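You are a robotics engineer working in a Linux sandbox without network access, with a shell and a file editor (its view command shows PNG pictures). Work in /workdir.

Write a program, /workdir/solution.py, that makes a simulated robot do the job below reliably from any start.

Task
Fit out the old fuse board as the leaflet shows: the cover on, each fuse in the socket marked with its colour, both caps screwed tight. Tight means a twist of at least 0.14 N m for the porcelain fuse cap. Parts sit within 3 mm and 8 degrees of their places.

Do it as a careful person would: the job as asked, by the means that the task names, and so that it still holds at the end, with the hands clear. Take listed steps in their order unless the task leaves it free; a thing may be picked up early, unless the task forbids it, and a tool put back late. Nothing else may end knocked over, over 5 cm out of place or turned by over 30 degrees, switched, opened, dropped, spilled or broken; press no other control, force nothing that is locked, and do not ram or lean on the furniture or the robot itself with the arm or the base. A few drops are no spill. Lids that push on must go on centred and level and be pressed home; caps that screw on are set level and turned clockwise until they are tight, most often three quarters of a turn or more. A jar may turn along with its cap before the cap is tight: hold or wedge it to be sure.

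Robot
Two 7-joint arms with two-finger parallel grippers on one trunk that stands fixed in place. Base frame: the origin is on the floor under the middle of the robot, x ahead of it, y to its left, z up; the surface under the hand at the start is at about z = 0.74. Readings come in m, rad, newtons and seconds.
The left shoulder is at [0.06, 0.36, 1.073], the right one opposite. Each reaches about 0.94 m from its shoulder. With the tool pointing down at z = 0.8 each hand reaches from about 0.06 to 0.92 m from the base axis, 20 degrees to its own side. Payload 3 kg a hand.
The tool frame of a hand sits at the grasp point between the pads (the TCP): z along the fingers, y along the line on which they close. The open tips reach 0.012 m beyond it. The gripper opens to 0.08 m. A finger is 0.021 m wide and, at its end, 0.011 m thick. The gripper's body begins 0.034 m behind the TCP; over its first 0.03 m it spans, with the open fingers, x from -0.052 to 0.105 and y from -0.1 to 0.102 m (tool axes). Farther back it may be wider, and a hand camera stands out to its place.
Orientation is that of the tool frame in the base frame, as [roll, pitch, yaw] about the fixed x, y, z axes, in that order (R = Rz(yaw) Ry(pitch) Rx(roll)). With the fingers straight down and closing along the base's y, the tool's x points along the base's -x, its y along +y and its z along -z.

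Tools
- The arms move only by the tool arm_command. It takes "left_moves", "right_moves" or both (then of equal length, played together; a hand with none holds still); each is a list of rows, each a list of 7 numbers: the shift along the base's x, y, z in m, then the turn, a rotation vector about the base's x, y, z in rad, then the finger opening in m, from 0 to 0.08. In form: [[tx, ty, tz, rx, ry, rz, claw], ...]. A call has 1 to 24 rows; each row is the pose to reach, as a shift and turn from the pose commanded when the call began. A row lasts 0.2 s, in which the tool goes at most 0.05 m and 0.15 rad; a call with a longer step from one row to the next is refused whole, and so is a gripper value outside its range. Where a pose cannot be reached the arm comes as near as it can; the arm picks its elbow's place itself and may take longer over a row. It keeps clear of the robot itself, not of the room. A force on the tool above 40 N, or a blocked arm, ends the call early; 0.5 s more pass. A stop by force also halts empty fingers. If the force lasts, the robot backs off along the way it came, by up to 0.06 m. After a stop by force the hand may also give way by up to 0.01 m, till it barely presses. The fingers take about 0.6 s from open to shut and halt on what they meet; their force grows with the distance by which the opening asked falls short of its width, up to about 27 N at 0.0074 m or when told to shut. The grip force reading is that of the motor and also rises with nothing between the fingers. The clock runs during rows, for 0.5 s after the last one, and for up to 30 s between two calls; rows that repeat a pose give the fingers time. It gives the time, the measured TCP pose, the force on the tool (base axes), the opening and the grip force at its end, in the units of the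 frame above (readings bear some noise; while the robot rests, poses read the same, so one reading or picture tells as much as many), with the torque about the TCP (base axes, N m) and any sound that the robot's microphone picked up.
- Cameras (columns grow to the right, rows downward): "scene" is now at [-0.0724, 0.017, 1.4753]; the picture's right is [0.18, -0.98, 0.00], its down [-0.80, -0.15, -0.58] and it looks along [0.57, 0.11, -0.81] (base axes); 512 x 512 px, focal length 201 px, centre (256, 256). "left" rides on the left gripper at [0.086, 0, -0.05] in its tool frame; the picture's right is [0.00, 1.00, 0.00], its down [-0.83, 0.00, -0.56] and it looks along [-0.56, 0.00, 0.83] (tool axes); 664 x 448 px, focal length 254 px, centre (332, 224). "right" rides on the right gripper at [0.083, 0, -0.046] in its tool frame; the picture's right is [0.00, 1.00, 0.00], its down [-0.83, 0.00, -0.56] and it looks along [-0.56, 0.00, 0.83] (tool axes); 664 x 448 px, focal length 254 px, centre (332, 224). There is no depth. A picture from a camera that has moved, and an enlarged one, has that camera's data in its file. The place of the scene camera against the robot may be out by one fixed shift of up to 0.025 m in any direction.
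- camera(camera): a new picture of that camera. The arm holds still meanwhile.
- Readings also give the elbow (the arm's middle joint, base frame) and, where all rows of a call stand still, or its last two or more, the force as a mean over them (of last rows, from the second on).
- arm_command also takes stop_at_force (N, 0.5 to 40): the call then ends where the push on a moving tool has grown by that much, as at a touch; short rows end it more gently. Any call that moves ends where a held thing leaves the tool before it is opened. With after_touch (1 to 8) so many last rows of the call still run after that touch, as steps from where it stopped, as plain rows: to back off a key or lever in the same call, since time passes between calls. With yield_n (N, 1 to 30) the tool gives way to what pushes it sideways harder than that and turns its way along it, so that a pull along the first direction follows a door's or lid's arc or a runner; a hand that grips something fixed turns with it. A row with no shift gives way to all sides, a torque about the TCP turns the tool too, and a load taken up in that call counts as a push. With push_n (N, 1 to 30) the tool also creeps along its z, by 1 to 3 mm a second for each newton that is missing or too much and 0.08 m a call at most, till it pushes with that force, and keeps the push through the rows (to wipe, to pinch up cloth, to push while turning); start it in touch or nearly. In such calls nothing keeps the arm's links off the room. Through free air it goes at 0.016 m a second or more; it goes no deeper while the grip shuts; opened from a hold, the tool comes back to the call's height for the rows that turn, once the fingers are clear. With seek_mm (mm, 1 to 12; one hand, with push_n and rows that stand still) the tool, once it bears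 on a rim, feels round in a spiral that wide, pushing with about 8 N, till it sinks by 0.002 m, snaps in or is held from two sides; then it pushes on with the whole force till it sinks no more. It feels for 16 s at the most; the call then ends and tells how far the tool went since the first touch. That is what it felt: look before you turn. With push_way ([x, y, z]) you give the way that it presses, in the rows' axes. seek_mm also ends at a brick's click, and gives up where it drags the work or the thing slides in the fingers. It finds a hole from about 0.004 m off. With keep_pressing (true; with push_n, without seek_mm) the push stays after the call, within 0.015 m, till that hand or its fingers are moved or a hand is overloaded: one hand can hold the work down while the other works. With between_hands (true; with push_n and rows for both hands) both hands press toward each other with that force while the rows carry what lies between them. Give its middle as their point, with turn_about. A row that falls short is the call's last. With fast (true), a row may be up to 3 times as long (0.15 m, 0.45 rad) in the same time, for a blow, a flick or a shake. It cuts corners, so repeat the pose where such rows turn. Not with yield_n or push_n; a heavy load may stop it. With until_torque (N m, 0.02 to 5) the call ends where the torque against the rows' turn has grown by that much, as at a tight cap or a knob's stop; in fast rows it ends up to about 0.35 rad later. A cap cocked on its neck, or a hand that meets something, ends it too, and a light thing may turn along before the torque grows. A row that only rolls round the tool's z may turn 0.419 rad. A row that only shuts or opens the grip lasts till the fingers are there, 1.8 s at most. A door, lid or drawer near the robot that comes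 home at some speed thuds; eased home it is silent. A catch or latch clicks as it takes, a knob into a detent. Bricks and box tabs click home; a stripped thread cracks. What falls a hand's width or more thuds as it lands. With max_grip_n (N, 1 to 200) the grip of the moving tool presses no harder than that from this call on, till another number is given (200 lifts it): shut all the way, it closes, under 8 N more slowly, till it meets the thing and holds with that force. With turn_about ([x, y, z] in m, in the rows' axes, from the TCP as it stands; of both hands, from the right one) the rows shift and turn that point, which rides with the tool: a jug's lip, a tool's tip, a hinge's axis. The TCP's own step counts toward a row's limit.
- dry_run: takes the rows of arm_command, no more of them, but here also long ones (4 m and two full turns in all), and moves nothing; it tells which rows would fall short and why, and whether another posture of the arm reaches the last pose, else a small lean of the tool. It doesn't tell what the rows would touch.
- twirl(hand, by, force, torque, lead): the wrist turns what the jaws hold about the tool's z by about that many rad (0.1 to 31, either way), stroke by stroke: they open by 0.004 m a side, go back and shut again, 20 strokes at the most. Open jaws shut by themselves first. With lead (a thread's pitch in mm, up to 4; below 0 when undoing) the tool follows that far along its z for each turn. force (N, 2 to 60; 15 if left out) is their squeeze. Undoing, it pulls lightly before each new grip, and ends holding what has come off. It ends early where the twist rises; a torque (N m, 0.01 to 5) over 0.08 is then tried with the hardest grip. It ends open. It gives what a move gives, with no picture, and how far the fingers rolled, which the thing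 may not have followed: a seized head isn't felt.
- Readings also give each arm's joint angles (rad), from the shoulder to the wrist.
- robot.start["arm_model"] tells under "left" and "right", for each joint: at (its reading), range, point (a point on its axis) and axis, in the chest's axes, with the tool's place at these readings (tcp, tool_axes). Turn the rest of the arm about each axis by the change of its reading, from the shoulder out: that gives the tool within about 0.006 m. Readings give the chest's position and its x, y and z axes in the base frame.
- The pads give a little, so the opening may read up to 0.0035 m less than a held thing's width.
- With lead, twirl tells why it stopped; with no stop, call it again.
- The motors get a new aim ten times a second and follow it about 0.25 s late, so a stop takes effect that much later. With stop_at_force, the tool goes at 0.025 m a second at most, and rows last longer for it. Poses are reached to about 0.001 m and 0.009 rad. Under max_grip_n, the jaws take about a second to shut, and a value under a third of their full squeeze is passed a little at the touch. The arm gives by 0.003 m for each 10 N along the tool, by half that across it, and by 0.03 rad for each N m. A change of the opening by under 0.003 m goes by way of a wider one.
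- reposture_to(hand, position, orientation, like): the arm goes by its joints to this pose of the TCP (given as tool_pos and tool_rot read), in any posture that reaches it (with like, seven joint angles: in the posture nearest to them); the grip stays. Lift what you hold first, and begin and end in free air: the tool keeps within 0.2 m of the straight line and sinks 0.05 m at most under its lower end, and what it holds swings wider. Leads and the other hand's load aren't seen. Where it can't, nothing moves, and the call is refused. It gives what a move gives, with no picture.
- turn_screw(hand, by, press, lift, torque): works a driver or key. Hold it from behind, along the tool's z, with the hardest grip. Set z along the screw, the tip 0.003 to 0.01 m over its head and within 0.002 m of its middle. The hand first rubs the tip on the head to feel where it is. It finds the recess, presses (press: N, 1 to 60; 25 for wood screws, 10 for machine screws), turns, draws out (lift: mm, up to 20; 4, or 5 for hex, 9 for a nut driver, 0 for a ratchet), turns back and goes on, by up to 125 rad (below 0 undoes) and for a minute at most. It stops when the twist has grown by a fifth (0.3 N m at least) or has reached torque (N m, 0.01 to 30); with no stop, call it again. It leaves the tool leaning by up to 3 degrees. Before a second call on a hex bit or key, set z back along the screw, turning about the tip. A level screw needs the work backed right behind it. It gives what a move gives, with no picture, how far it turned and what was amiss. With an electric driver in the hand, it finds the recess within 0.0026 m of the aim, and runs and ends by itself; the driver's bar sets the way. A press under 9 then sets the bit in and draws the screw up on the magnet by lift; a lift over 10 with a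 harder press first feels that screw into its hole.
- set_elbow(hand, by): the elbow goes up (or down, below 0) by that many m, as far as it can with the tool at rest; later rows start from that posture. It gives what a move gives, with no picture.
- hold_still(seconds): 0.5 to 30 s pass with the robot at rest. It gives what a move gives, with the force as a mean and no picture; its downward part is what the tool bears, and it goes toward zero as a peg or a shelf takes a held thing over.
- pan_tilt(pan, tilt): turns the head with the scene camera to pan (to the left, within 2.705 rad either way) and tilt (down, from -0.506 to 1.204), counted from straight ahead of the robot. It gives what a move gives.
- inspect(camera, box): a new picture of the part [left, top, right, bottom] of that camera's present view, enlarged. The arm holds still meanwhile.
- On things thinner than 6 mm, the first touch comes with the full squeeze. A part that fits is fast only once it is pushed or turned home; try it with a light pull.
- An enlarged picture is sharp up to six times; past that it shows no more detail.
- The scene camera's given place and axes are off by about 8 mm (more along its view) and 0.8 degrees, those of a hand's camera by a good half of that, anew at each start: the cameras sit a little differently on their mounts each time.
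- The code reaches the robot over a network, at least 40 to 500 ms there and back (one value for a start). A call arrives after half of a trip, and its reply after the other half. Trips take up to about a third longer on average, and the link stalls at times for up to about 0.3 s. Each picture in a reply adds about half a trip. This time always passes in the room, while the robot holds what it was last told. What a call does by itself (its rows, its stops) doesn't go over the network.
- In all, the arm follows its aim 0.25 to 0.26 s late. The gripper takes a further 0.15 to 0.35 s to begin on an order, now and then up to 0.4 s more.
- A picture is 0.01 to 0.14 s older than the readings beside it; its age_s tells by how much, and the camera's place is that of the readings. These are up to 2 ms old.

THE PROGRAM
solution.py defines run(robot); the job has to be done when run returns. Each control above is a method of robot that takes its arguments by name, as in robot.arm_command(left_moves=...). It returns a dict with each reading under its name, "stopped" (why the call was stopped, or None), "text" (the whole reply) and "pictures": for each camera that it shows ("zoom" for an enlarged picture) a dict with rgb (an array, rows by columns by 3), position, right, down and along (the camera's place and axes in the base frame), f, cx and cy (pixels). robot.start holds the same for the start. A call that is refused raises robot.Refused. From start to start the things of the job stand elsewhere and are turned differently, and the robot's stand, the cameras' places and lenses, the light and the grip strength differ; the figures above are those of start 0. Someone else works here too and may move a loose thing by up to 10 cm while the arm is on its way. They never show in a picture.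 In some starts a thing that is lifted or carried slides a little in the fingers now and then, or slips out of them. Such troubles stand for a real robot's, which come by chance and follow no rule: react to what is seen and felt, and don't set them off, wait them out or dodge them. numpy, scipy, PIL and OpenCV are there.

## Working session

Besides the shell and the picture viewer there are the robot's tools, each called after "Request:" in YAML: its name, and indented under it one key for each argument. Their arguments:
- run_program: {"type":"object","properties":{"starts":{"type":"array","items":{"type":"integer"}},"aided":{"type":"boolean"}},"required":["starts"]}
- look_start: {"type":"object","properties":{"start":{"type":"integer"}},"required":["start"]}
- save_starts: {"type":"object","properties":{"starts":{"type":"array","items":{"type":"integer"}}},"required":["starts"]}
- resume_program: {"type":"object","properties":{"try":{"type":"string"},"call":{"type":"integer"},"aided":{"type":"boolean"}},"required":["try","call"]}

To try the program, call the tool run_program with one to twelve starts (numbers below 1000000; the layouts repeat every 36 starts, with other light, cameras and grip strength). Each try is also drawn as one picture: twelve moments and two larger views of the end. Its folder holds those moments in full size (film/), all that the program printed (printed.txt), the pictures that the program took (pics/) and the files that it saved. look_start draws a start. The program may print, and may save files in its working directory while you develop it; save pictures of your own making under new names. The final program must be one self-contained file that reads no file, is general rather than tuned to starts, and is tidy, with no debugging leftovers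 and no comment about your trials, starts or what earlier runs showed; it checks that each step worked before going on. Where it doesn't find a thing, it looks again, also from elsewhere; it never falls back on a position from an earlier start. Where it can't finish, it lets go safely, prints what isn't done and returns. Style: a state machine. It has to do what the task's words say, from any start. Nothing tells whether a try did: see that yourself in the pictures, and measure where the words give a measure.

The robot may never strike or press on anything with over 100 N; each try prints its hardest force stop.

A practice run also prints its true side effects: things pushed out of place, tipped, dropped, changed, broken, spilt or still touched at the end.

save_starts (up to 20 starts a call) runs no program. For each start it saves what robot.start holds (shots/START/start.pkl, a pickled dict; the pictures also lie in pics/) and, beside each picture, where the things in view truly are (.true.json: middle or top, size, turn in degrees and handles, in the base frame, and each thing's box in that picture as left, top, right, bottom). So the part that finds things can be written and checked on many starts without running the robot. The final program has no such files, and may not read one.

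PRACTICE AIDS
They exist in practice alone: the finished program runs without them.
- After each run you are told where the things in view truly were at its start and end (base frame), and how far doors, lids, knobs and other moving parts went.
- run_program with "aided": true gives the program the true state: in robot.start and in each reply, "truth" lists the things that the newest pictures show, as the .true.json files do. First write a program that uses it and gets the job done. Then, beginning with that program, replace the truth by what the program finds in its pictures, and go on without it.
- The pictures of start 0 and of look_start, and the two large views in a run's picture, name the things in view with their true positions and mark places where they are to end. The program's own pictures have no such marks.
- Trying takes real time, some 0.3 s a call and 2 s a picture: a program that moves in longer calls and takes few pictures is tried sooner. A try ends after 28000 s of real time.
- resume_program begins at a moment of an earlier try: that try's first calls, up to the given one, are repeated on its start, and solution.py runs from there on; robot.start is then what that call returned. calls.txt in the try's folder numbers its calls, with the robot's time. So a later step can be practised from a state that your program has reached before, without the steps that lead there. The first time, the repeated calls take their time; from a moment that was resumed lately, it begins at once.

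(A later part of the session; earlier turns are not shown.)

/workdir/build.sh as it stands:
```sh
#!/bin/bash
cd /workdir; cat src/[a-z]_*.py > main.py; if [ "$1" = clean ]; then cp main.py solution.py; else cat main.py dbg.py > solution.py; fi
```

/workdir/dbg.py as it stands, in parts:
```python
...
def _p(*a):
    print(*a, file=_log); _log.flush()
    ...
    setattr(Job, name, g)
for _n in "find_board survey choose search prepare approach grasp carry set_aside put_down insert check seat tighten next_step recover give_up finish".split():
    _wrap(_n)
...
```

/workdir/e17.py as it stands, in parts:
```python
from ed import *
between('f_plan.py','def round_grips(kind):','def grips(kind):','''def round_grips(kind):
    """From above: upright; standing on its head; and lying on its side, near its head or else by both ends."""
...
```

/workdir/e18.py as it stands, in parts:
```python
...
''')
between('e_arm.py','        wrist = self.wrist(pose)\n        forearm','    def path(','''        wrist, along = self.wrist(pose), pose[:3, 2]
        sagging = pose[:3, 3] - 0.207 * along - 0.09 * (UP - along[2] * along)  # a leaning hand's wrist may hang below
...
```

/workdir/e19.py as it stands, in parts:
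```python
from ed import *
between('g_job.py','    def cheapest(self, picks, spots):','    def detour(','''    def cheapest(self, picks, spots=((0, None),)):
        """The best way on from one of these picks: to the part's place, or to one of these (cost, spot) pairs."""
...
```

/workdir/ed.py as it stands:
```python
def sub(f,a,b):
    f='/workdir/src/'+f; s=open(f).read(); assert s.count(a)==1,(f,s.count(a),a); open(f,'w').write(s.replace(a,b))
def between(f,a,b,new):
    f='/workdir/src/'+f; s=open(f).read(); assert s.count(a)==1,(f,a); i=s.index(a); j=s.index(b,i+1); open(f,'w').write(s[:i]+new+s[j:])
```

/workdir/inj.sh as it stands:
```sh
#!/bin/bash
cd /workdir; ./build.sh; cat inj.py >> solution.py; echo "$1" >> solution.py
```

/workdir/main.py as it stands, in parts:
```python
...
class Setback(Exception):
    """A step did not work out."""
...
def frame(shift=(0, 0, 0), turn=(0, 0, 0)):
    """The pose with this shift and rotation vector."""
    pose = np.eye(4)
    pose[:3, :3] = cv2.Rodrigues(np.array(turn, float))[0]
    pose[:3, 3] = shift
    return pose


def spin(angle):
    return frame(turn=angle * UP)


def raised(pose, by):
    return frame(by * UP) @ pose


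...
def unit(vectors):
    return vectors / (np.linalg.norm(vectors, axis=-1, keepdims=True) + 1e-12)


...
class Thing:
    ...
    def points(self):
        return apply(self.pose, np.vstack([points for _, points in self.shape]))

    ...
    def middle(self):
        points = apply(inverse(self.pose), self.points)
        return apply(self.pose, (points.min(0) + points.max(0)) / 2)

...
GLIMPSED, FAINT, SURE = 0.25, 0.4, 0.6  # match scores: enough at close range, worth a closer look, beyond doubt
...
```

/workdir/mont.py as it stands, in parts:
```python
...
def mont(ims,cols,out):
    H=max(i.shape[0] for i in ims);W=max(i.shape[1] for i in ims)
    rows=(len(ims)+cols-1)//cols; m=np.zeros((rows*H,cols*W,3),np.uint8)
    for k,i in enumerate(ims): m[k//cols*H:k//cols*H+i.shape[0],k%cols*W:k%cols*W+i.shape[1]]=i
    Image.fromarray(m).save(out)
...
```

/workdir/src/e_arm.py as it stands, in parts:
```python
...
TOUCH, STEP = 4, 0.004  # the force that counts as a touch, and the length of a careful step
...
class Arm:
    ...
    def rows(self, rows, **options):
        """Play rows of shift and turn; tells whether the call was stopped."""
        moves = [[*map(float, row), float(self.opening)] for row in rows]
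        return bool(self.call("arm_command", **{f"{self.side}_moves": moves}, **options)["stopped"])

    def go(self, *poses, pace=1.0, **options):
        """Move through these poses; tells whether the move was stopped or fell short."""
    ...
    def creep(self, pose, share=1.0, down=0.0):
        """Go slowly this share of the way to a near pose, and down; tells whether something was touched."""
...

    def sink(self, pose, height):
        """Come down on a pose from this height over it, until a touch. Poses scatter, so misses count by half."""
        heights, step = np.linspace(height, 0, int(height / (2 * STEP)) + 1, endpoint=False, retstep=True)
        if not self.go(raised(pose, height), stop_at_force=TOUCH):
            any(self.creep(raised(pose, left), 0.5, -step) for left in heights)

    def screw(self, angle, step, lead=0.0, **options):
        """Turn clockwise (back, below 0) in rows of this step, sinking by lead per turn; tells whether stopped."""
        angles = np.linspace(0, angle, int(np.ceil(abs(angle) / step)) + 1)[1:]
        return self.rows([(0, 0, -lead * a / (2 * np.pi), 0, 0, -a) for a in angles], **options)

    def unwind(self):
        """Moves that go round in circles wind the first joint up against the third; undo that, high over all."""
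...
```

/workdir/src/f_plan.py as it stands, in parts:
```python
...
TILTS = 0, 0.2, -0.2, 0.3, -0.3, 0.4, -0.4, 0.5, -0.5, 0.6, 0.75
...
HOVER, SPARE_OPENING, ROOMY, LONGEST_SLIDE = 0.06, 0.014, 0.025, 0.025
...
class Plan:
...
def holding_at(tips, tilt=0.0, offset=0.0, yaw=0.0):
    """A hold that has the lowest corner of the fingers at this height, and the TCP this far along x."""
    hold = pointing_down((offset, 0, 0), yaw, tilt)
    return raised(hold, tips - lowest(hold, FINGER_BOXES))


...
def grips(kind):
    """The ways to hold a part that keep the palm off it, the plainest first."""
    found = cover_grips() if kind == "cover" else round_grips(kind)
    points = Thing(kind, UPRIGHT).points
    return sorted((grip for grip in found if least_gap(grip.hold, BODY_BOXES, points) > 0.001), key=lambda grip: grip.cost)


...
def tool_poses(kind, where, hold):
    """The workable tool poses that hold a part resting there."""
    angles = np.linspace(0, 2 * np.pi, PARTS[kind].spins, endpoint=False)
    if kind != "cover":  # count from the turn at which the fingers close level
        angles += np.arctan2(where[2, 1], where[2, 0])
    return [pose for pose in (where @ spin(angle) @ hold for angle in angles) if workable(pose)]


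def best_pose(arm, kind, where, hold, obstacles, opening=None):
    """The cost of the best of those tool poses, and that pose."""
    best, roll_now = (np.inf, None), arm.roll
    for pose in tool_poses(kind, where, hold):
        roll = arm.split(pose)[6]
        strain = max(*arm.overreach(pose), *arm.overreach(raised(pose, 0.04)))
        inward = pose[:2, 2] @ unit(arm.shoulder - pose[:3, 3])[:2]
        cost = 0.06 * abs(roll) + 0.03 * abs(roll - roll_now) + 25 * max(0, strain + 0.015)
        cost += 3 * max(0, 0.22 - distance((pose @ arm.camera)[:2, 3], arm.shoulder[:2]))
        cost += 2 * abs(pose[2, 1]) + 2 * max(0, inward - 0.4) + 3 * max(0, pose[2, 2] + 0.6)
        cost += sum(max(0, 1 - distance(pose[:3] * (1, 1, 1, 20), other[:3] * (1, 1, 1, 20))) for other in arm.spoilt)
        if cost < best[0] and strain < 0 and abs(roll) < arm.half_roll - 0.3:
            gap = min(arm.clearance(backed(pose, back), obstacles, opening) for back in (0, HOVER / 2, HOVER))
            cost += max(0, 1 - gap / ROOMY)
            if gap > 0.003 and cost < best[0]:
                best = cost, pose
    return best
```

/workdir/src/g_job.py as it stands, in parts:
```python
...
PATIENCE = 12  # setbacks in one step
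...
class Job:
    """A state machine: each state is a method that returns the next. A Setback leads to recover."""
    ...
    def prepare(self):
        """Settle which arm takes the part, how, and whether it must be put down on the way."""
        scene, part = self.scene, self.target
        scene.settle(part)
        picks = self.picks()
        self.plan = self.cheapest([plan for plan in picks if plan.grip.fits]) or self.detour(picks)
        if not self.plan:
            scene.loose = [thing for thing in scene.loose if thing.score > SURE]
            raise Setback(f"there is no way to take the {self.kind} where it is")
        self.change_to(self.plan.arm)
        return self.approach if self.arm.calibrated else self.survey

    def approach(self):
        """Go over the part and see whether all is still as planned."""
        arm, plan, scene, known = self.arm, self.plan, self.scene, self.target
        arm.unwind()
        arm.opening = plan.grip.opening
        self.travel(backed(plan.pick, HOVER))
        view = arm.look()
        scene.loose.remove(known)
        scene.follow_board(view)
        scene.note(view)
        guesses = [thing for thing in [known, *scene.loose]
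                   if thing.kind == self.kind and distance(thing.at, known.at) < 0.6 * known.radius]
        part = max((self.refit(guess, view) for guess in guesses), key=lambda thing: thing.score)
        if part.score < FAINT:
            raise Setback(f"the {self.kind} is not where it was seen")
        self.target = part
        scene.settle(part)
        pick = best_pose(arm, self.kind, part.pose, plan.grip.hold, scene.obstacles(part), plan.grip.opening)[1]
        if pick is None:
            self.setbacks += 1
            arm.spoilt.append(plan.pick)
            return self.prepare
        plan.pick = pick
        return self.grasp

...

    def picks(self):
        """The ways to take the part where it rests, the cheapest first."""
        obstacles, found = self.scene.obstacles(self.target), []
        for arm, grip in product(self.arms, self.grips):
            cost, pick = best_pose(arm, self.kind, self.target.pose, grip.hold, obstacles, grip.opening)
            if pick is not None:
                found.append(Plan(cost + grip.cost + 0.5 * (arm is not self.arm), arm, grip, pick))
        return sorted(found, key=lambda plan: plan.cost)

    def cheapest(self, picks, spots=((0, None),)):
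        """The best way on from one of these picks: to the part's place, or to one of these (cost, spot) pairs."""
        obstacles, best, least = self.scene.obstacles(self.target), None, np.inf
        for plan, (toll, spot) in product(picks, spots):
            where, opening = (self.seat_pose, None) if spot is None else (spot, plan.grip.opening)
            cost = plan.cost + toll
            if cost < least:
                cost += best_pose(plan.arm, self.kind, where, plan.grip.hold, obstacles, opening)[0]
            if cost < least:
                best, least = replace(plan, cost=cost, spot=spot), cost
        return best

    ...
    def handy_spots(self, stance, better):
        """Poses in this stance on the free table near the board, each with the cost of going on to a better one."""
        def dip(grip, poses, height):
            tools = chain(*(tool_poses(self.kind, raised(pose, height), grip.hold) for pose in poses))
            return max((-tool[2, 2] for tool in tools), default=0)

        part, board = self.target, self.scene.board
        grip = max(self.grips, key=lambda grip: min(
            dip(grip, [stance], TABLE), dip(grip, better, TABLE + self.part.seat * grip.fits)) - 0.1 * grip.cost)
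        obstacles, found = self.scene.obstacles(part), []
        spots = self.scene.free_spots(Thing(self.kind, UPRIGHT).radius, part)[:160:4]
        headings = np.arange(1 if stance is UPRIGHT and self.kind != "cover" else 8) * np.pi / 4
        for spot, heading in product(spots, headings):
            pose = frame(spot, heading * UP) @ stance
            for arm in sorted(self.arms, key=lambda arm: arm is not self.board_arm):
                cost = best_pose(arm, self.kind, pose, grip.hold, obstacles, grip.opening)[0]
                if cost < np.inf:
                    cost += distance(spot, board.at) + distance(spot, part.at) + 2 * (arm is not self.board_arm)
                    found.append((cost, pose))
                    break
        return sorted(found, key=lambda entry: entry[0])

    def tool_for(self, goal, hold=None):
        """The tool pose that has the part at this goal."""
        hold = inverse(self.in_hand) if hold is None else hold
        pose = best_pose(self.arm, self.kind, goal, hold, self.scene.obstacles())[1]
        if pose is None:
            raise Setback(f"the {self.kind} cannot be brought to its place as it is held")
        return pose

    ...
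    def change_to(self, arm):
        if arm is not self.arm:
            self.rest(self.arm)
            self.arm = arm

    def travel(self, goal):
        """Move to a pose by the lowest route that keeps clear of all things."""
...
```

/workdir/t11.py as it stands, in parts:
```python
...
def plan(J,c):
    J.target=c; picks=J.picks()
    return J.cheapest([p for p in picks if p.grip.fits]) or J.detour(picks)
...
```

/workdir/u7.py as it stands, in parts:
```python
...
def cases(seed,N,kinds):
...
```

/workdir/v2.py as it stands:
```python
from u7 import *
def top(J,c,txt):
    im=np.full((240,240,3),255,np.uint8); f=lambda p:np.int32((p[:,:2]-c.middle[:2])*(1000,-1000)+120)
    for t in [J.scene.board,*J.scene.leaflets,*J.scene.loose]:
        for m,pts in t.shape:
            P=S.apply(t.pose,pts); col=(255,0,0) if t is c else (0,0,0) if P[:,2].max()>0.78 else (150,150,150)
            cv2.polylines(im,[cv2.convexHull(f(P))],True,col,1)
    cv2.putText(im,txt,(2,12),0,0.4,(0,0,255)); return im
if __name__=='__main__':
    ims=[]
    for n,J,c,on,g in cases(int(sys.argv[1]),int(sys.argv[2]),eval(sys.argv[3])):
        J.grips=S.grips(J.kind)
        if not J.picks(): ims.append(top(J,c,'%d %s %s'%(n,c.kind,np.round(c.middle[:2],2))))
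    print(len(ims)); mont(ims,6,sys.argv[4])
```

View /workdir/o.png

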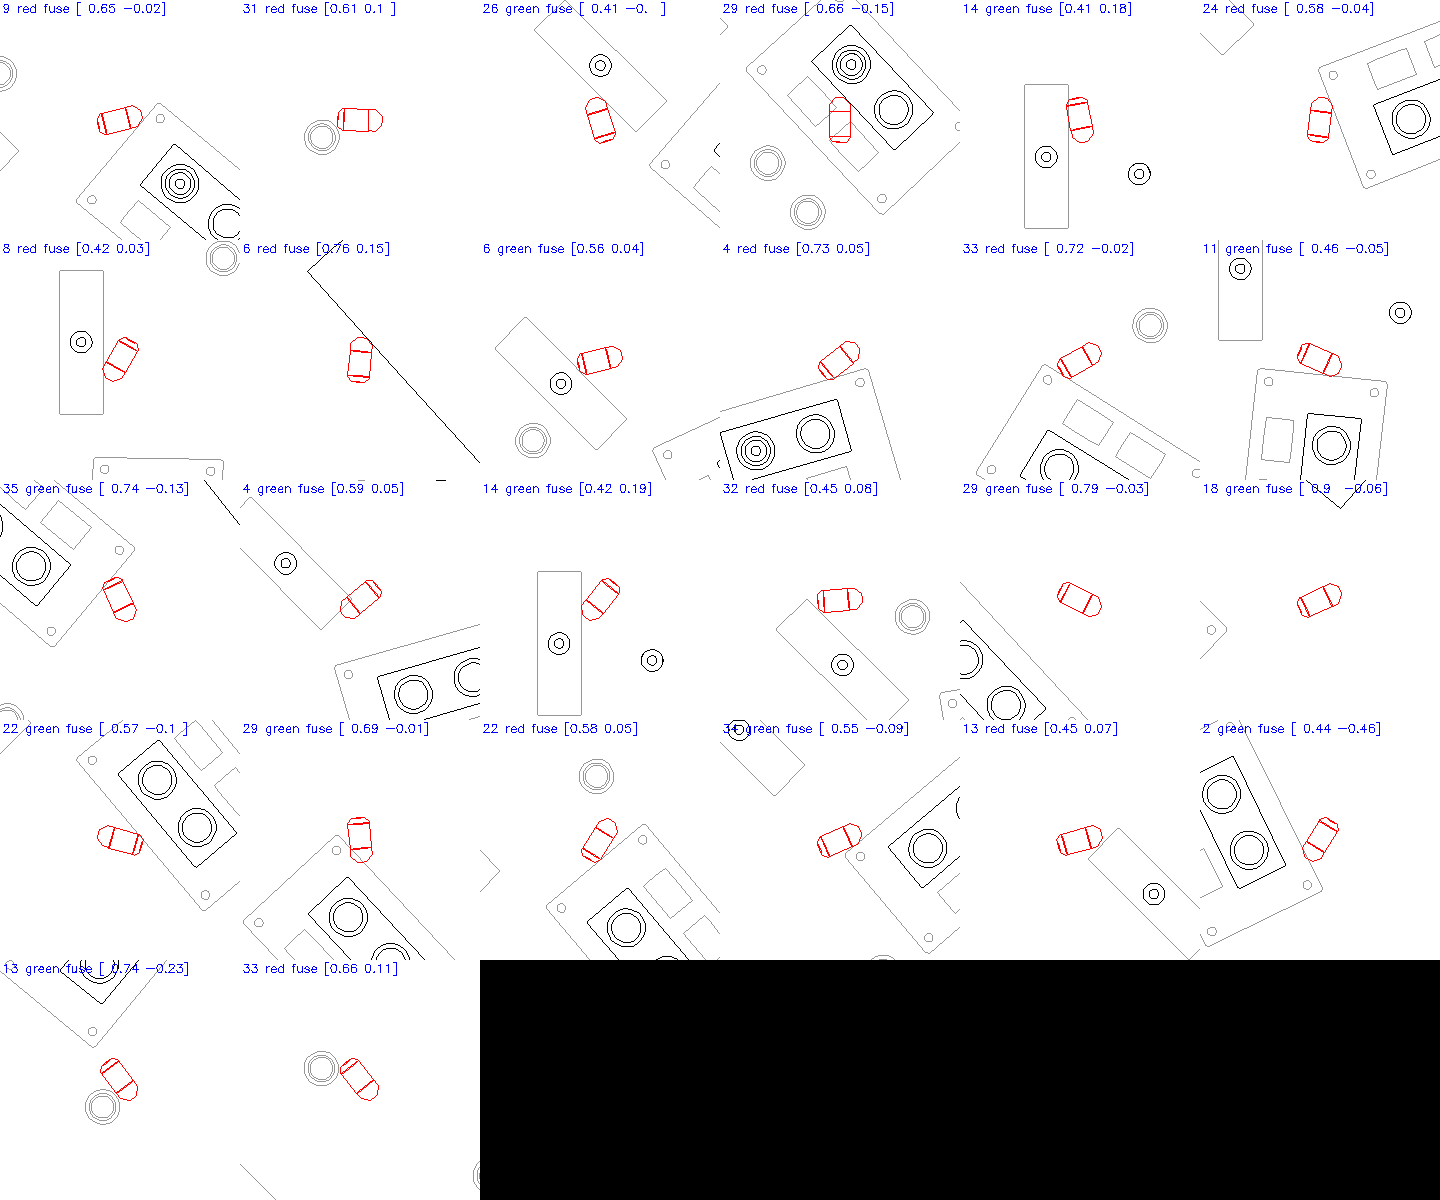

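View /workdir/o2.png

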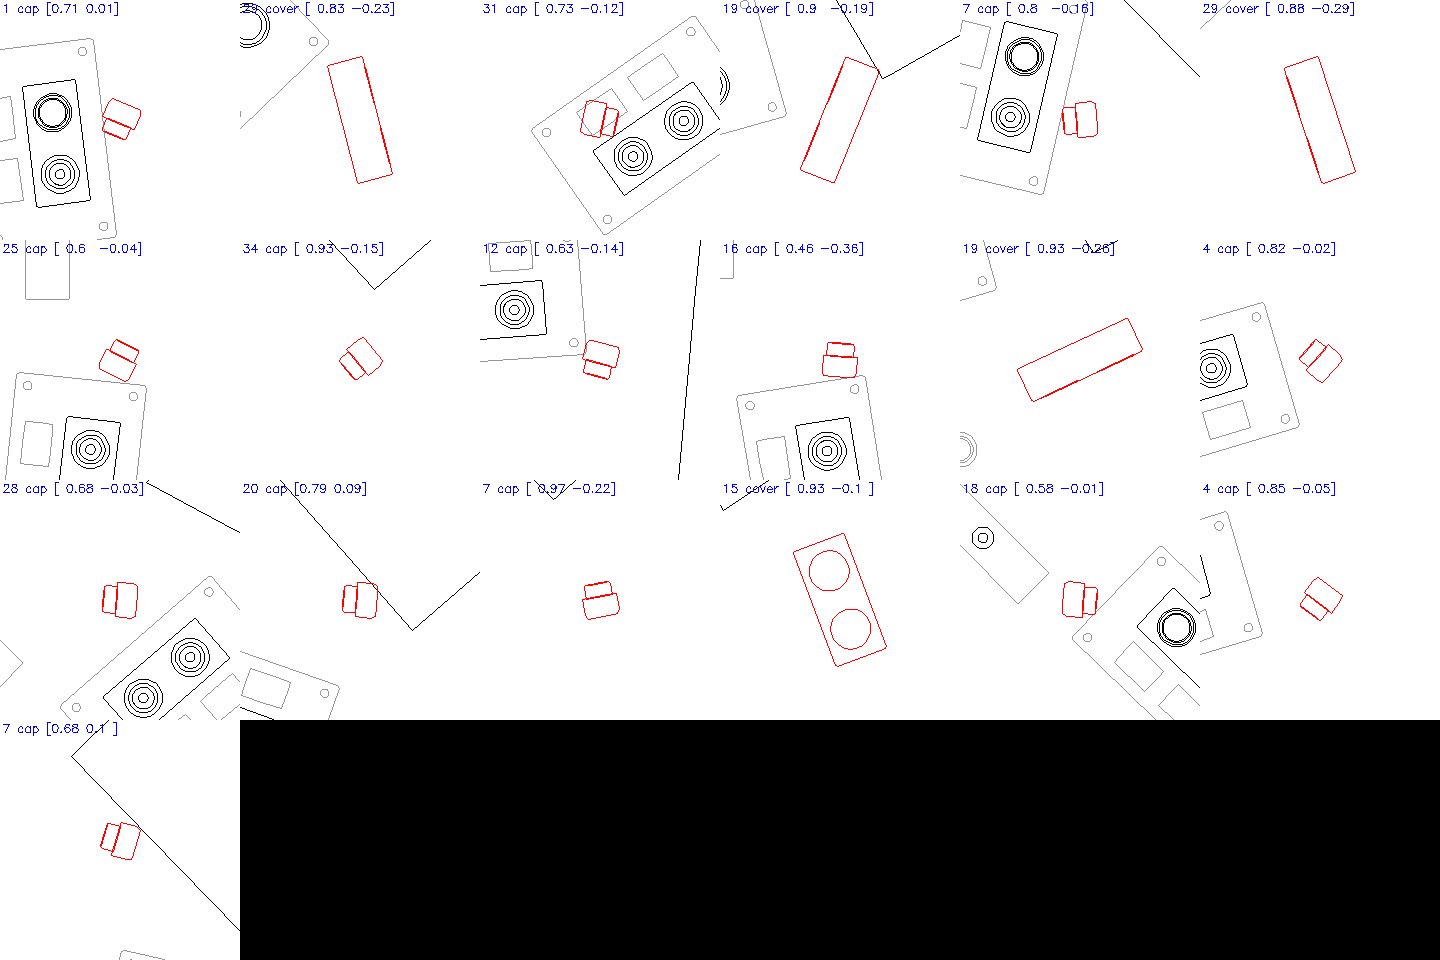

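```bash
cd /workdir && export OMP_NUM_THREADS=1 OPENBLAS_NUM_THREADS=1 && cat > e20.py <<'E'
from ed import *
sub('f_plan.py','''def best_pose(arm, kind, where, hold, obstacles, opening=None):
    """The cost of the best of those tool poses, and that pose."""
    best, roll_now = (np.inf, None), arm.roll
    for pose in tool_poses(kind, where, hold):
''','''def best_pose(arm, poses, obstacles, opening=None):
    """The cost of the best of these tool poses, and that pose; None if the arm can take none of them."""
    best, roll_now = (np.inf, None), arm.roll
    for pose in poses:
''')
sub('g_job.py','best_pose(arm, self.kind, part.pose, plan.grip.hold, scene.obstacles(part), plan.grip.opening)[1]','best_pose(arm, tool_poses(self.kind, part.pose, plan.grip.hold), scene.obstacles(part), arm.opening)[1]')
sub('g_job.py','best_pose(plan.arm, self.kind, where, plan.grip.hold, obstacles, opening)[0]','best_pose(plan.arm, tool_poses(self.kind, where, plan.grip.hold), obstacles, opening)[0]')
sub('g_job.py','best_pose(arm, self.kind, pose, grip.hold, obstacles, grip.opening)[0]','best_pose(arm, tool_poses(self.kind, pose, grip.hold), obstacles, grip.opening)[0]')
sub('g_job.py','best_pose(self.arm, self.kind, goal, hold, self.scene.obstacles())[1]','best_pose(self.arm, tool_poses(self.kind, goal, hold), self.scene.obstacles())[1]')
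between('g_job.py','    def picks(self):','    def cheapest(','''    def picks(self, shift=(0, 0, 0)):
        """The ways to take the part where it rests, or would after this shift, the cheapest first."""
        obstacles, found = self.scene.obstacles(self.target), []
        for grip in self.grips:
            poses = tool_poses(self.kind, frame(shift) @ self.target.pose, grip.hold)
            for arm in self.arms:
                cost, pick = best_pose(arm, poses, obstacles, grip.opening)
                if pick is not None:
                    found.append(Plan(cost + grip.cost + 0.5 * (arm is not self.arm), arm, grip, pick))
        return sorted(found, key=lambda plan: plan.cost)

    def drags(self):
        """Ways to drag the part to where it can be taken: the arm, its pose on the part's top, and the shift."""
        part, obstacles = self.target, self.scene.obstacles(self.target)
        turns = np.arange(12) * np.pi / 6
        ways = [spin(turn)[:3, 0] for turn in turns]
        if self.kind != "cover" and abs(part.pose[2, 2]) < 0.8:  # along its axis, so that it does not roll
            ways = [unit(part.pose[:3, 2] * (sign, sign, 0)) for sign in (1, -1)]
        walls = cKDTree(obstacles[obstacles[:, 2] > part.points[:, 2].min() + 0.005, :2])
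        shifts = [length * way for length, way in product((0.035, 0.06), ways)]
        for shift in shifts:
            room = [walls.query((part.points + share * shift)[:, :2])[0].min() for share in np.linspace(0, 1, 12)]
            if min(room) > min(room[0] - 0.001, 0.008) and self.picks(shift):
                top = frame((*(part.middle + 0.006 * unit(shift))[:2], part.points[:, 2].max()))
                for tilt, arm in product(TILTS, self.arms):
                    poses = [top @ holding_at(0, tilt, yaw=turn) for turn in turns]
                    pose = best_pose(arm, poses, np.vstack([obstacles, obstacles - shift]), 0)[1]
                    if pose is not None:
                        yield arm, pose, shift

''')
sub('g_job.py','''            scene.loose = [thing for thing in scene.loose if thing.score > SURE]
            raise Setback(f"there is no way to take the {self.kind} where it is")
''','''            known, scene.loose = scene.loose, [thing for thing in scene.loose if thing.score > SURE or thing is part]
            return self.prepare if scene.loose != known else self.drag
''')
sub('g_job.py','''    def approach(self):''','''    def drag(self):
        """Where the fingers cannot get round the part, draw it into the open with their shut tips."""
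        arm, pose, shift = next(self.drags(), (None, None, None))
        if not arm:
            self.setbacks += PATIENCE // 4
            raise Setback(f"there is no way to take the {self.kind} where it is")
        self.change_to(arm)
        if not arm.calibrated:
            return self.survey
        arm.unwind()
        arm.opening = 0
        self.travel(raised(pose, HOVER))
        if arm.sink(raised(pose, -2 * STEP), 4 * STEP):
            arm.rows(np.linspace(np.zeros(6), (*shift, 0, 0, 0), 16), push_n=TOUCH, push_way=[0, 0, -1])
        arm.go(raised(arm.pose, HOVER), pace=0.3)
        self.last_place = self.target.middle + shift
        self.setbacks += 1
        return self.search

    def approach(self):''')
between('e_arm.py','    def sink(self','    def screw(','''    def sink(self, pose, height):
        """Come down on a pose from this height over it; tells whether something was touched.

        Poses scatter, so misses count by half."""
        heights, step = np.linspace(height, 0, int(height / (2 * STEP)) + 1, endpoint=False, retstep=True)
        return (self.go(raised(pose, height), stop_at_force=TOUCH)
                or any(self.creep(raised(pose, left), 0.5, -step) for left in heights))

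''')
E
python3 e20.py && sed -i 's/prepare approach grasp/prepare drag approach grasp/' dbg.py inj.py && cat >> inj.py <<'E'
FORCE_DRAG = False
_dragged = set()
_picks = Job.picks
def _forced_picks(self, shift=(0, 0, 0)):
    if FORCE_DRAG and not any(shift) and self.target.pose[2, 2] < 0.9 and len(self.steps) not in _dragged:
        return []
    if any(shift): _dragged.add(len(self.steps)); _p("   INJECT drag", shift)
    return _picks(self, shift)
Job.picks = _forced_picks
E
./build.sh && cat > v3.py <<'E'
from v2 import *
ims=[];tot=0
for n,J,c,on,g in cases(int(sys.argv[1]),int(sys.argv[2]),eval(sys.argv[3])):
    J.grips=S.grips(J.kind)
    if not J.picks():
        tot+=1; t0=time.time(); d=next(J.drags(),None); print(n,c.kind,d and (d[0].side,round(tilt(d[1]),2),np.round(d[2],3)),'%.0fs'%(time.time()-t0))
        if not d: ims.append(top(J,c,'%d %s %s'%(n,c.kind,np.round(c.middle[:2],2))))
print(len(ims),'of',tot); mont(ims,6,sys.argv[4])
E
(timeout 560 python3 v3.py 1 120 "[1,2]" o.png >a.out 2>&1 & timeout 560 python3 v3.py 2 120 "[0,3,4]" o2.png > b.out 2>&1; wait; cat a.out b.out)
```

```text
9 red fuse ('right', np.float64(-0.0), array([-0.03, -0.01,  0.  ])) 2s
31 red fuse ('right', np.float64(-0.0), array([ 0.04, -0.  ,  0.  ])) 3s
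26 green fuse ('right', np.float64(-0.0), array([ 0.01, -0.03,  0.  ])) 4s
29 red fuse ('right', np.float64(-0.0), array([-0.  , -0.04,  0.  ])) 3s
14 green fuse None 0s
24 red fuse ('right', np.float64(-0.0), array([-0.01, -0.04,  0.  ])) 2s
8 red fuse ('right', np.float64(-0.0), array([0.02, 0.03, 0.  ])) 2s
6 red fuse ('left', np.float64(-0.2), array([-0.  , -0.04,  0.  ])) 2s
6 green fuse ('right', np.float64(-0.0), array([0.03, 0.01, 0.  ])) 3s
4 red fuse ('right', np.float64(-0.0), array([0.05, 0.04, 0.  ])) 2s
33 red fuse ('right', np.float64(-0.0), array([0.03, 0.02, 0.  ])) 4s
11 green fuse None 3s
35 green fuse ('right', np.float64(-0.0), array([ 0.01, -0.03,  0.  ])) 2s
4 green fuse None 0s
14 green fuse ('right', np.float64(-0.0), array([0.02, 0.03, 0.  ])) 4s
32 red fuse ('right', np.float64(-0.0), array([0.04, 0.  , 0.  ])) 3s
29 green fuse ('right', np.float64(0.2), array([-0.05,  0.03,  0.  ])) 5s
18 green fuse None 3s
22 green fuse ('right', np.float64(-0.0), array([-0.03,  0.01,  0.  ])) 4s
29 green fuse ('right', np.float64(-0.0), array([-0.01,  0.06,  0.  ])) 2s
22 red fuse ('right', np.float64(-0.0), array([0.02, 0.03, 0.  ])) 2s
34 green fuse ('right', np.float64(-0.0), array([-0.03, -0.01,  0.  ])) 2s
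13 red fuse ('right', np.float64(-0.0), array([-0.03, -0.01,  0.  ])) 1s
2 green fuse ('right', np.float64(-0.0), array([0.02, 0.03, 0.  ])) 1s
13 green fuse ('right', np.float64(-0.3), array([ 0.02, -0.03,  0.  ])) 1s
33 red fuse ('right', np.float64(-0.0), array([ 0.02, -0.03,  0.  ])) 1s
4 of 26
1 cap ('right', np.float64(0.2), array([0.02, 0.06, 0.  ])) 4s
29 cover ('right', np.float64(-0.0), array([-0.03, -0.02,  0.  ])) 1s
31 cap ('right', np.float64(-0.0), array([-0.03,  0.01,  0.  ])) 4s
19 cover ('right', np.float64(0.4), array([-0.03, -0.05,  0.  ])) 1s
7 cap ('right', np.float64(-0.0), array([0.04, 0.  , 0.  ])) 1s
29 cover ('right', np.float64(0.2), array([-0.02,  0.03,  0.  ])) 1s
25 cap ('right', np.float64(-0.0), array([0.02, 0.03, 0.  ])) 2s
34 cap None 1s
12 cap None 0s
16 cap ('right', np.float64(-0.0), array([0.  , 0.04, 0.  ])) 2s
19 cover ('right', np.float64(0.6), array([0.02, 0.03, 0.  ])) 1s
4 cap None 1s
28 cap ('right', np.float64(-0.0), array([-0.04,  0.  ,  0.  ])) 3s
20 cap ('left', np.float64(-0.2), array([-0.06,  0.01,  0.  ])) 7s
7 cap None 2s
15 cover None 8s
18 cap None 0s
4 cap ('right', np.float64(0.3), array([-0.02, -0.03,  0.  ])) 1s
7 cap ('right', np.float64(-0.2), array([-0.03,  0.01,  0.  ])) 4s
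6 of 19
```

```bash
cd /workdir && cp -r src bak/src_e20 && ./inj.sh 'DROP={"cover":0.6,"green fuse":0.6,"red fuse":0.4,"cap":0.5}; LIFT_SHARE=0.4; FORCE_DRAG=True; FLING=0.6'
```

```text
(no output)
```

Request:
run_program:
  starts: [1,13,26,8,17,24]
  aided: true

```text
start 1: the program ran to its end; ended at 606 s after 332 calls; force stops 0; side effects: none; picture: runs/040_start1/film.png
truly, at the start (base frame, m): slate fuse board middle [0.635, -0.02, 0.771], turned -83.0 degrees; two-hole fuse cover middle [0.81, -0.173, 0.758], turned -44.0 degrees; red bottle fuse middle [0.511, 0.099, 0.765], turned -59.0 degrees; green bottle fuse middle [0.578, 0.141, 0.765], turned -47.0 degrees; porcelain fuse cap middle [0.431, 0.004, 0.756], turned -47.0 degrees; porcelain fuse cap middle [0.747, 0.074, 0.756], turned -39.0 degrees; blue bottle fuse middle [0.449, 0.088, 0.771], turned 135.0 degrees; wooden fuse stand middle [0.449, 0.088, 0.753], turned -45.0 degrees; fuse board leaflet middle [0.824, 0.25, 0.873], turned -32.0 degrees
truly, at the end (base frame, m): slate fuse board middle [0.634, -0.021, 0.771], turned -83.0 degrees; two-hole fuse cover middle [0.651, -0.019, 0.779], turned 97.0 degrees; red bottle fuse middle [0.654, -0.049, 0.794], turned 136.0 degrees; green bottle fuse middle [0.646, 0.012, 0.794], turned -53.0 degrees; porcelain fuse cap middle [0.654, -0.049, 0.809], turned 105.0 degrees; porcelain fuse cap middle [0.647, 0.012, 0.809], turned -130.0 degrees; blue bottle fuse middle [0.449, 0.088, 0.771], turned 135.0 degrees; wooden fuse stand middle [0.449, 0.088, 0.753], turned -45.0 degrees; fuse board leaflet middle [0.824, 0.25, 0.873], turned -32.0 degrees
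Setback in approach: the cover is not where it was seen
Setback in carry: the arm did not get to its pose
Setback in carry: the arm did not get to its pose
The board is fitted out.

start 13: the program ran to its end; ended at 210 s after 132 calls; force stops 0; side effects: none; picture: runs/040_start13/film.png
truly, at the start (base frame, m): slate fuse board middle [0.728, -0.083, 0.771], turned -129.0 degrees; two-hole fuse cover middle [0.834, -0.3, 0.758], turned -38.0 degrees; red bottle fuse middle [0.451, 0.124, 0.765], turned 38.0 degrees; green bottle fuse middle [0.804, -0.179, 0.765], turned -15.0 degrees; porcelain fuse cap middle [0.646, 0.085, 0.756], turned 42.0 degrees; porcelain fuse cap middle [0.724, -0.26, 0.756], turned 79.0 degrees; blue bottle fuse middle [0.52, 0.018, 0.771], turned 135.0 degrees; wooden fuse stand middle [0.52, 0.018, 0.753], turned -45.0 degrees
truly, at the end (base frame, m): slate fuse board middle [0.728, -0.083, 0.771], turned -129.0 degrees; two-hole fuse cover middle [0.741, -0.093, 0.779], turned -129.0 degrees; red bottle fuse middle [0.451, 0.124, 0.765], turned 38.0 degrees; green bottle fuse middle [0.981, -0.349, 0.751], turned 136.0 degrees; porcelain fuse cap middle [0.646, 0.085, 0.756], turned 42.0 degrees; porcelain fuse cap middle [0.724, -0.26, 0.756], turned 79.0 degrees; fuse board leaflet middle [1.025, 0.036, 0.873], turned -36.0 degrees; blue bottle fuse middle [0.52, 0.018, 0.771], turned 135.0 degrees; wooden fuse stand middle [0.52, 0.018, 0.753], turned -45.0 degrees
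Setback in carry: the arm did not get to its pose
Setback in drag: there is no way to take the green fuse where it is
Setback in drag: there is no way to take the green fuse where it is
Setback in drag: there is no way to take the green fuse where it is
Not done: green fuse (green socket), red fuse (red socket), cap (green socket), cap (red socket)

start 26: the program ran to its end; ended at 1071 s after 528 calls; force stops 0; side effects: none; picture: runs/040_start26/film.png
truly, at the start (base frame, m): slate fuse board middle [0.58, -0.064, 0.771], turned -41.0 degrees; two-hole fuse cover middle [0.71, -0.312, 0.758], turned -65.0 degrees; red bottle fuse middle [0.453, 0.157, 0.765], turned -97.0 degrees; green bottle fuse middle [0.35, 0.027, 0.765], turned -26.0 degrees; porcelain fuse cap middle [0.593, 0.087, 0.756], turned -134.0 degrees; porcelain fuse cap middle [0.653, -0.215, 0.756], turned 46.0 degrees; fuse board leaflet middle [0.847, 0.158, 0.873], turned -28.0 degrees; blue bottle fuse middle [0.414, 0.053, 0.771], turned 135.0 degrees; wooden fuse stand middle [0.414, 0.053, 0.753], turned -45.0 degrees
truly, at the end (base frame, m): slate fuse board middle [0.631, -0.086, 0.771], turned -37.0 degrees; two-hole fuse cover middle [0.641, -0.073, 0.779], turned -37.0 degrees; red bottle fuse middle [0.665, -0.092, 0.794], turned -88.0 degrees; green bottle fuse middle [0.616, -0.054, 0.794], turned -3.0 degrees; porcelain fuse cap middle [0.665, -0.092, 0.809], turned -99.0 degrees; porcelain fuse cap middle [0.616, -0.054, 0.809], turned -126.0 degrees; fuse board leaflet middle [0.847, 0.158, 0.873], turned -28.0 degrees; blue bottle fuse middle [0.414, 0.053, 0.771], turned 135.0 degrees; wooden fuse stand middle [0.414, 0.053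, 0.753], turned -45.0 degrees
Setback in carry: the arm did not get to its pose
Setback in carry: the arm did not get to its pose
The board is fitted out.

start 8: the program ran to its end; ended at 1121 s after 594 calls; force stops 0; side effects: none; picture: runs/040_start8/film.png
truly, at the start (base frame, m): slate fuse board middle [0.455, -0.171, 0.771], turned 89.0 degrees; two-hole fuse cover middle [0.454, -0.458, 0.758], turned -81.0 degrees; red bottle fuse middle [0.445, 0.016, 0.765], turned 36.0 degrees; green bottle fuse middle [0.334, -0.07, 0.765], turned -95.0 degrees; porcelain fuse cap middle [0.522, 0.129, 0.756], turned -4.0 degrees; porcelain fuse cap middle [0.509, -0.326, 0.756], turned 155.0 degrees; fuse board leaflet middle [0.763, -0.222, 0.873], turned -88.0 degrees; blue bottle fuse middle [0.38, 0.045, 0.771], turned 90.0 degrees; wooden fuse stand middle [0.38, 0.045, 0.753], turned -90.0 degrees
truly, at the end (base frame, m): slate fuse board middle [0.455, -0.17, 0.771], turned 89.0 degrees; two-hole fuse cover middle [0.44, -0.17, 0.779], turned -91.0 degrees; red bottle fuse middle [0.439, -0.14, 0.794], turned -95.0 degrees; green bottle fuse middle [0.438, -0.202, 0.794], turned -115.0 degrees; porcelain fuse cap middle [0.289, -0.239, 0.756], turned -15.0 degrees; porcelain fuse cap middle [0.439, -0.201, 0.809], turned -24.0 degrees; blue bottle fuse middle [0.38, 0.045, 0.771], turned 90.0 degrees; wooden fuse stand middle [0.38, 0.045, 0.753], turned -90.0 degrees; fuse board leaflet middle [0.763, -0.222, 0.873], turned -88.0 degrees
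Setback in carry: the arm did not get to its pose
Setback in search: the cap is nowhere to be seen
Setback in search: the cap is nowhere to be seen
Not done: cap (red socket)

start 17: the program ran to its end; ended at 909 s after 490 calls; force stops 0; side effects: none; picture: runs/040_start17/film.png
truly, at the start (base frame, m): slate fuse board middle [0.541, -0.178, 0.771], turned 36.0 degrees; two-hole fuse cover middle [0.579, 0.035, 0.758], turned 85.0 degrees; red bottle fuse middle [0.535, 0.178, 0.765], turned 46.0 degrees; green bottle fuse middle [0.466, 0.102, 0.765], turned -76.0 degrees; porcelain fuse cap middle [0.439, 0.049, 0.756], turned 120.0 degrees; porcelain fuse cap middle [0.363, -0.117, 0.756], turned 146.0 degrees; blue bottle fuse middle [0.43, 0.295, 0.771], turned 90.0 degrees; wooden fuse stand middle [0.43, 0.295, 0.753], turned -90.0 degrees; fuse board leaflet middle [0.788, -0.014, 0.873], turned -93.0 degrees; porcelain switch insert middle [0.44, -0.48, 0.764], turned -65.0 degrees; knurled brass ring middle [0.57, -0.53, 0.744], turned 90.0 degrees
truly, at the end (base frame, m): slate fuse board middle [0.541, -0.178, 0.771], turned 36.0 degrees; two-hole fuse cover middle [0.531, -0.166, 0.779], turned 36.0 degrees; red bottle fuse middle [0.556, -0.147, 0.794], turned 80.0 degrees; green bottle fuse middle [0.506, -0.184, 0.794], turned -94.0 degrees; porcelain fuse cap middle [0.556, -0.147, 0.808], turned -90.0 degrees; porcelain fuse cap middle [0.506, -0.184, 0.809], turned -49.0 degrees; fuse board leaflet middle [0.788, -0.014, 0.873], turned -93.0 degrees; porcelain switch insert middle [0.44, -0.48, 0.764], turned -65.0 degrees; oak switch block middle [0.48, -0.671, 0.755], turned -87.0 degrees
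Setback in carry: the green fuse is not in the fingers
Setback in carry: the red fuse is not in the fingers
Setback in carry: the cap is not in the fingers
Setback in grasp: the cap is not between the fingers
Setback in carry: the board is not seen where it was
The board is fitted out.

start 24: the program ran to its end; ended at 895 s after 430 calls; force stops 0; side effects: none; picture: runs/040_start24/film.png
truly, at the start (base frame, m): slate fuse board middle [0.696, -0.016, 0.771], turned -159.0 degrees; two-hole fuse cover middle [0.593, -0.169, 0.758], turned -44.0 degrees; red bottle fuse middle [0.466, -0.006, 0.765], turned -169.0 degrees; green bottle fuse middle [0.57, 0.137, 0.765], turned 101.0 degrees; porcelain fuse cap middle [0.509, 0.165, 0.756], turned 102.0 degrees; porcelain fuse cap middle [0.782, -0.219, 0.756], turned 108.0 degrees; blue bottle fuse middle [0.449, 0.088, 0.771], turned 135.0 degrees; wooden fuse stand middle [0.449, 0.088, 0.753], turned -45.0 degrees; fuse board leaflet middle [0.896, 0.16, 0.873], turned -49.0 degrees
truly, at the end (base frame, m): slate fuse board middle [0.696, -0.016, 0.771], turned -159.0 degrees; two-hole fuse cover middle [0.702, -0.031, 0.779], turned -160.0 degrees; red bottle fuse middle [0.673, -0.043, 0.794], turned -63.0 degrees; green bottle fuse middle [0.731, -0.02, 0.794], turned 63.0 degrees; porcelain fuse cap middle [0.673, -0.042, 0.809], turned 75.0 degrees; porcelain fuse cap middle [0.731, -0.02, 0.809], turned -59.0 degrees; fuse board leaflet middle [0.896, 0.16, 0.873], turned -49.0 degrees; blue bottle fuse middle [0.449, 0.088, 0.771], turned 135.0 degrees; wooden fuse stand middle [0.449, 0.088, 0.753], turned -45.0 degrees
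Setback in carry: the arm did not get to its pose
Setback in carry: the board is not seen where it was
Setback in carry: the arm did not get to its pose
Setback in carry: the arm did not get to its pose
Setback in carry: the cap cannot be brought to its place as it is held
Setback in carry: the cap cannot be brought to its place as it is held
The board is fitted out.
```

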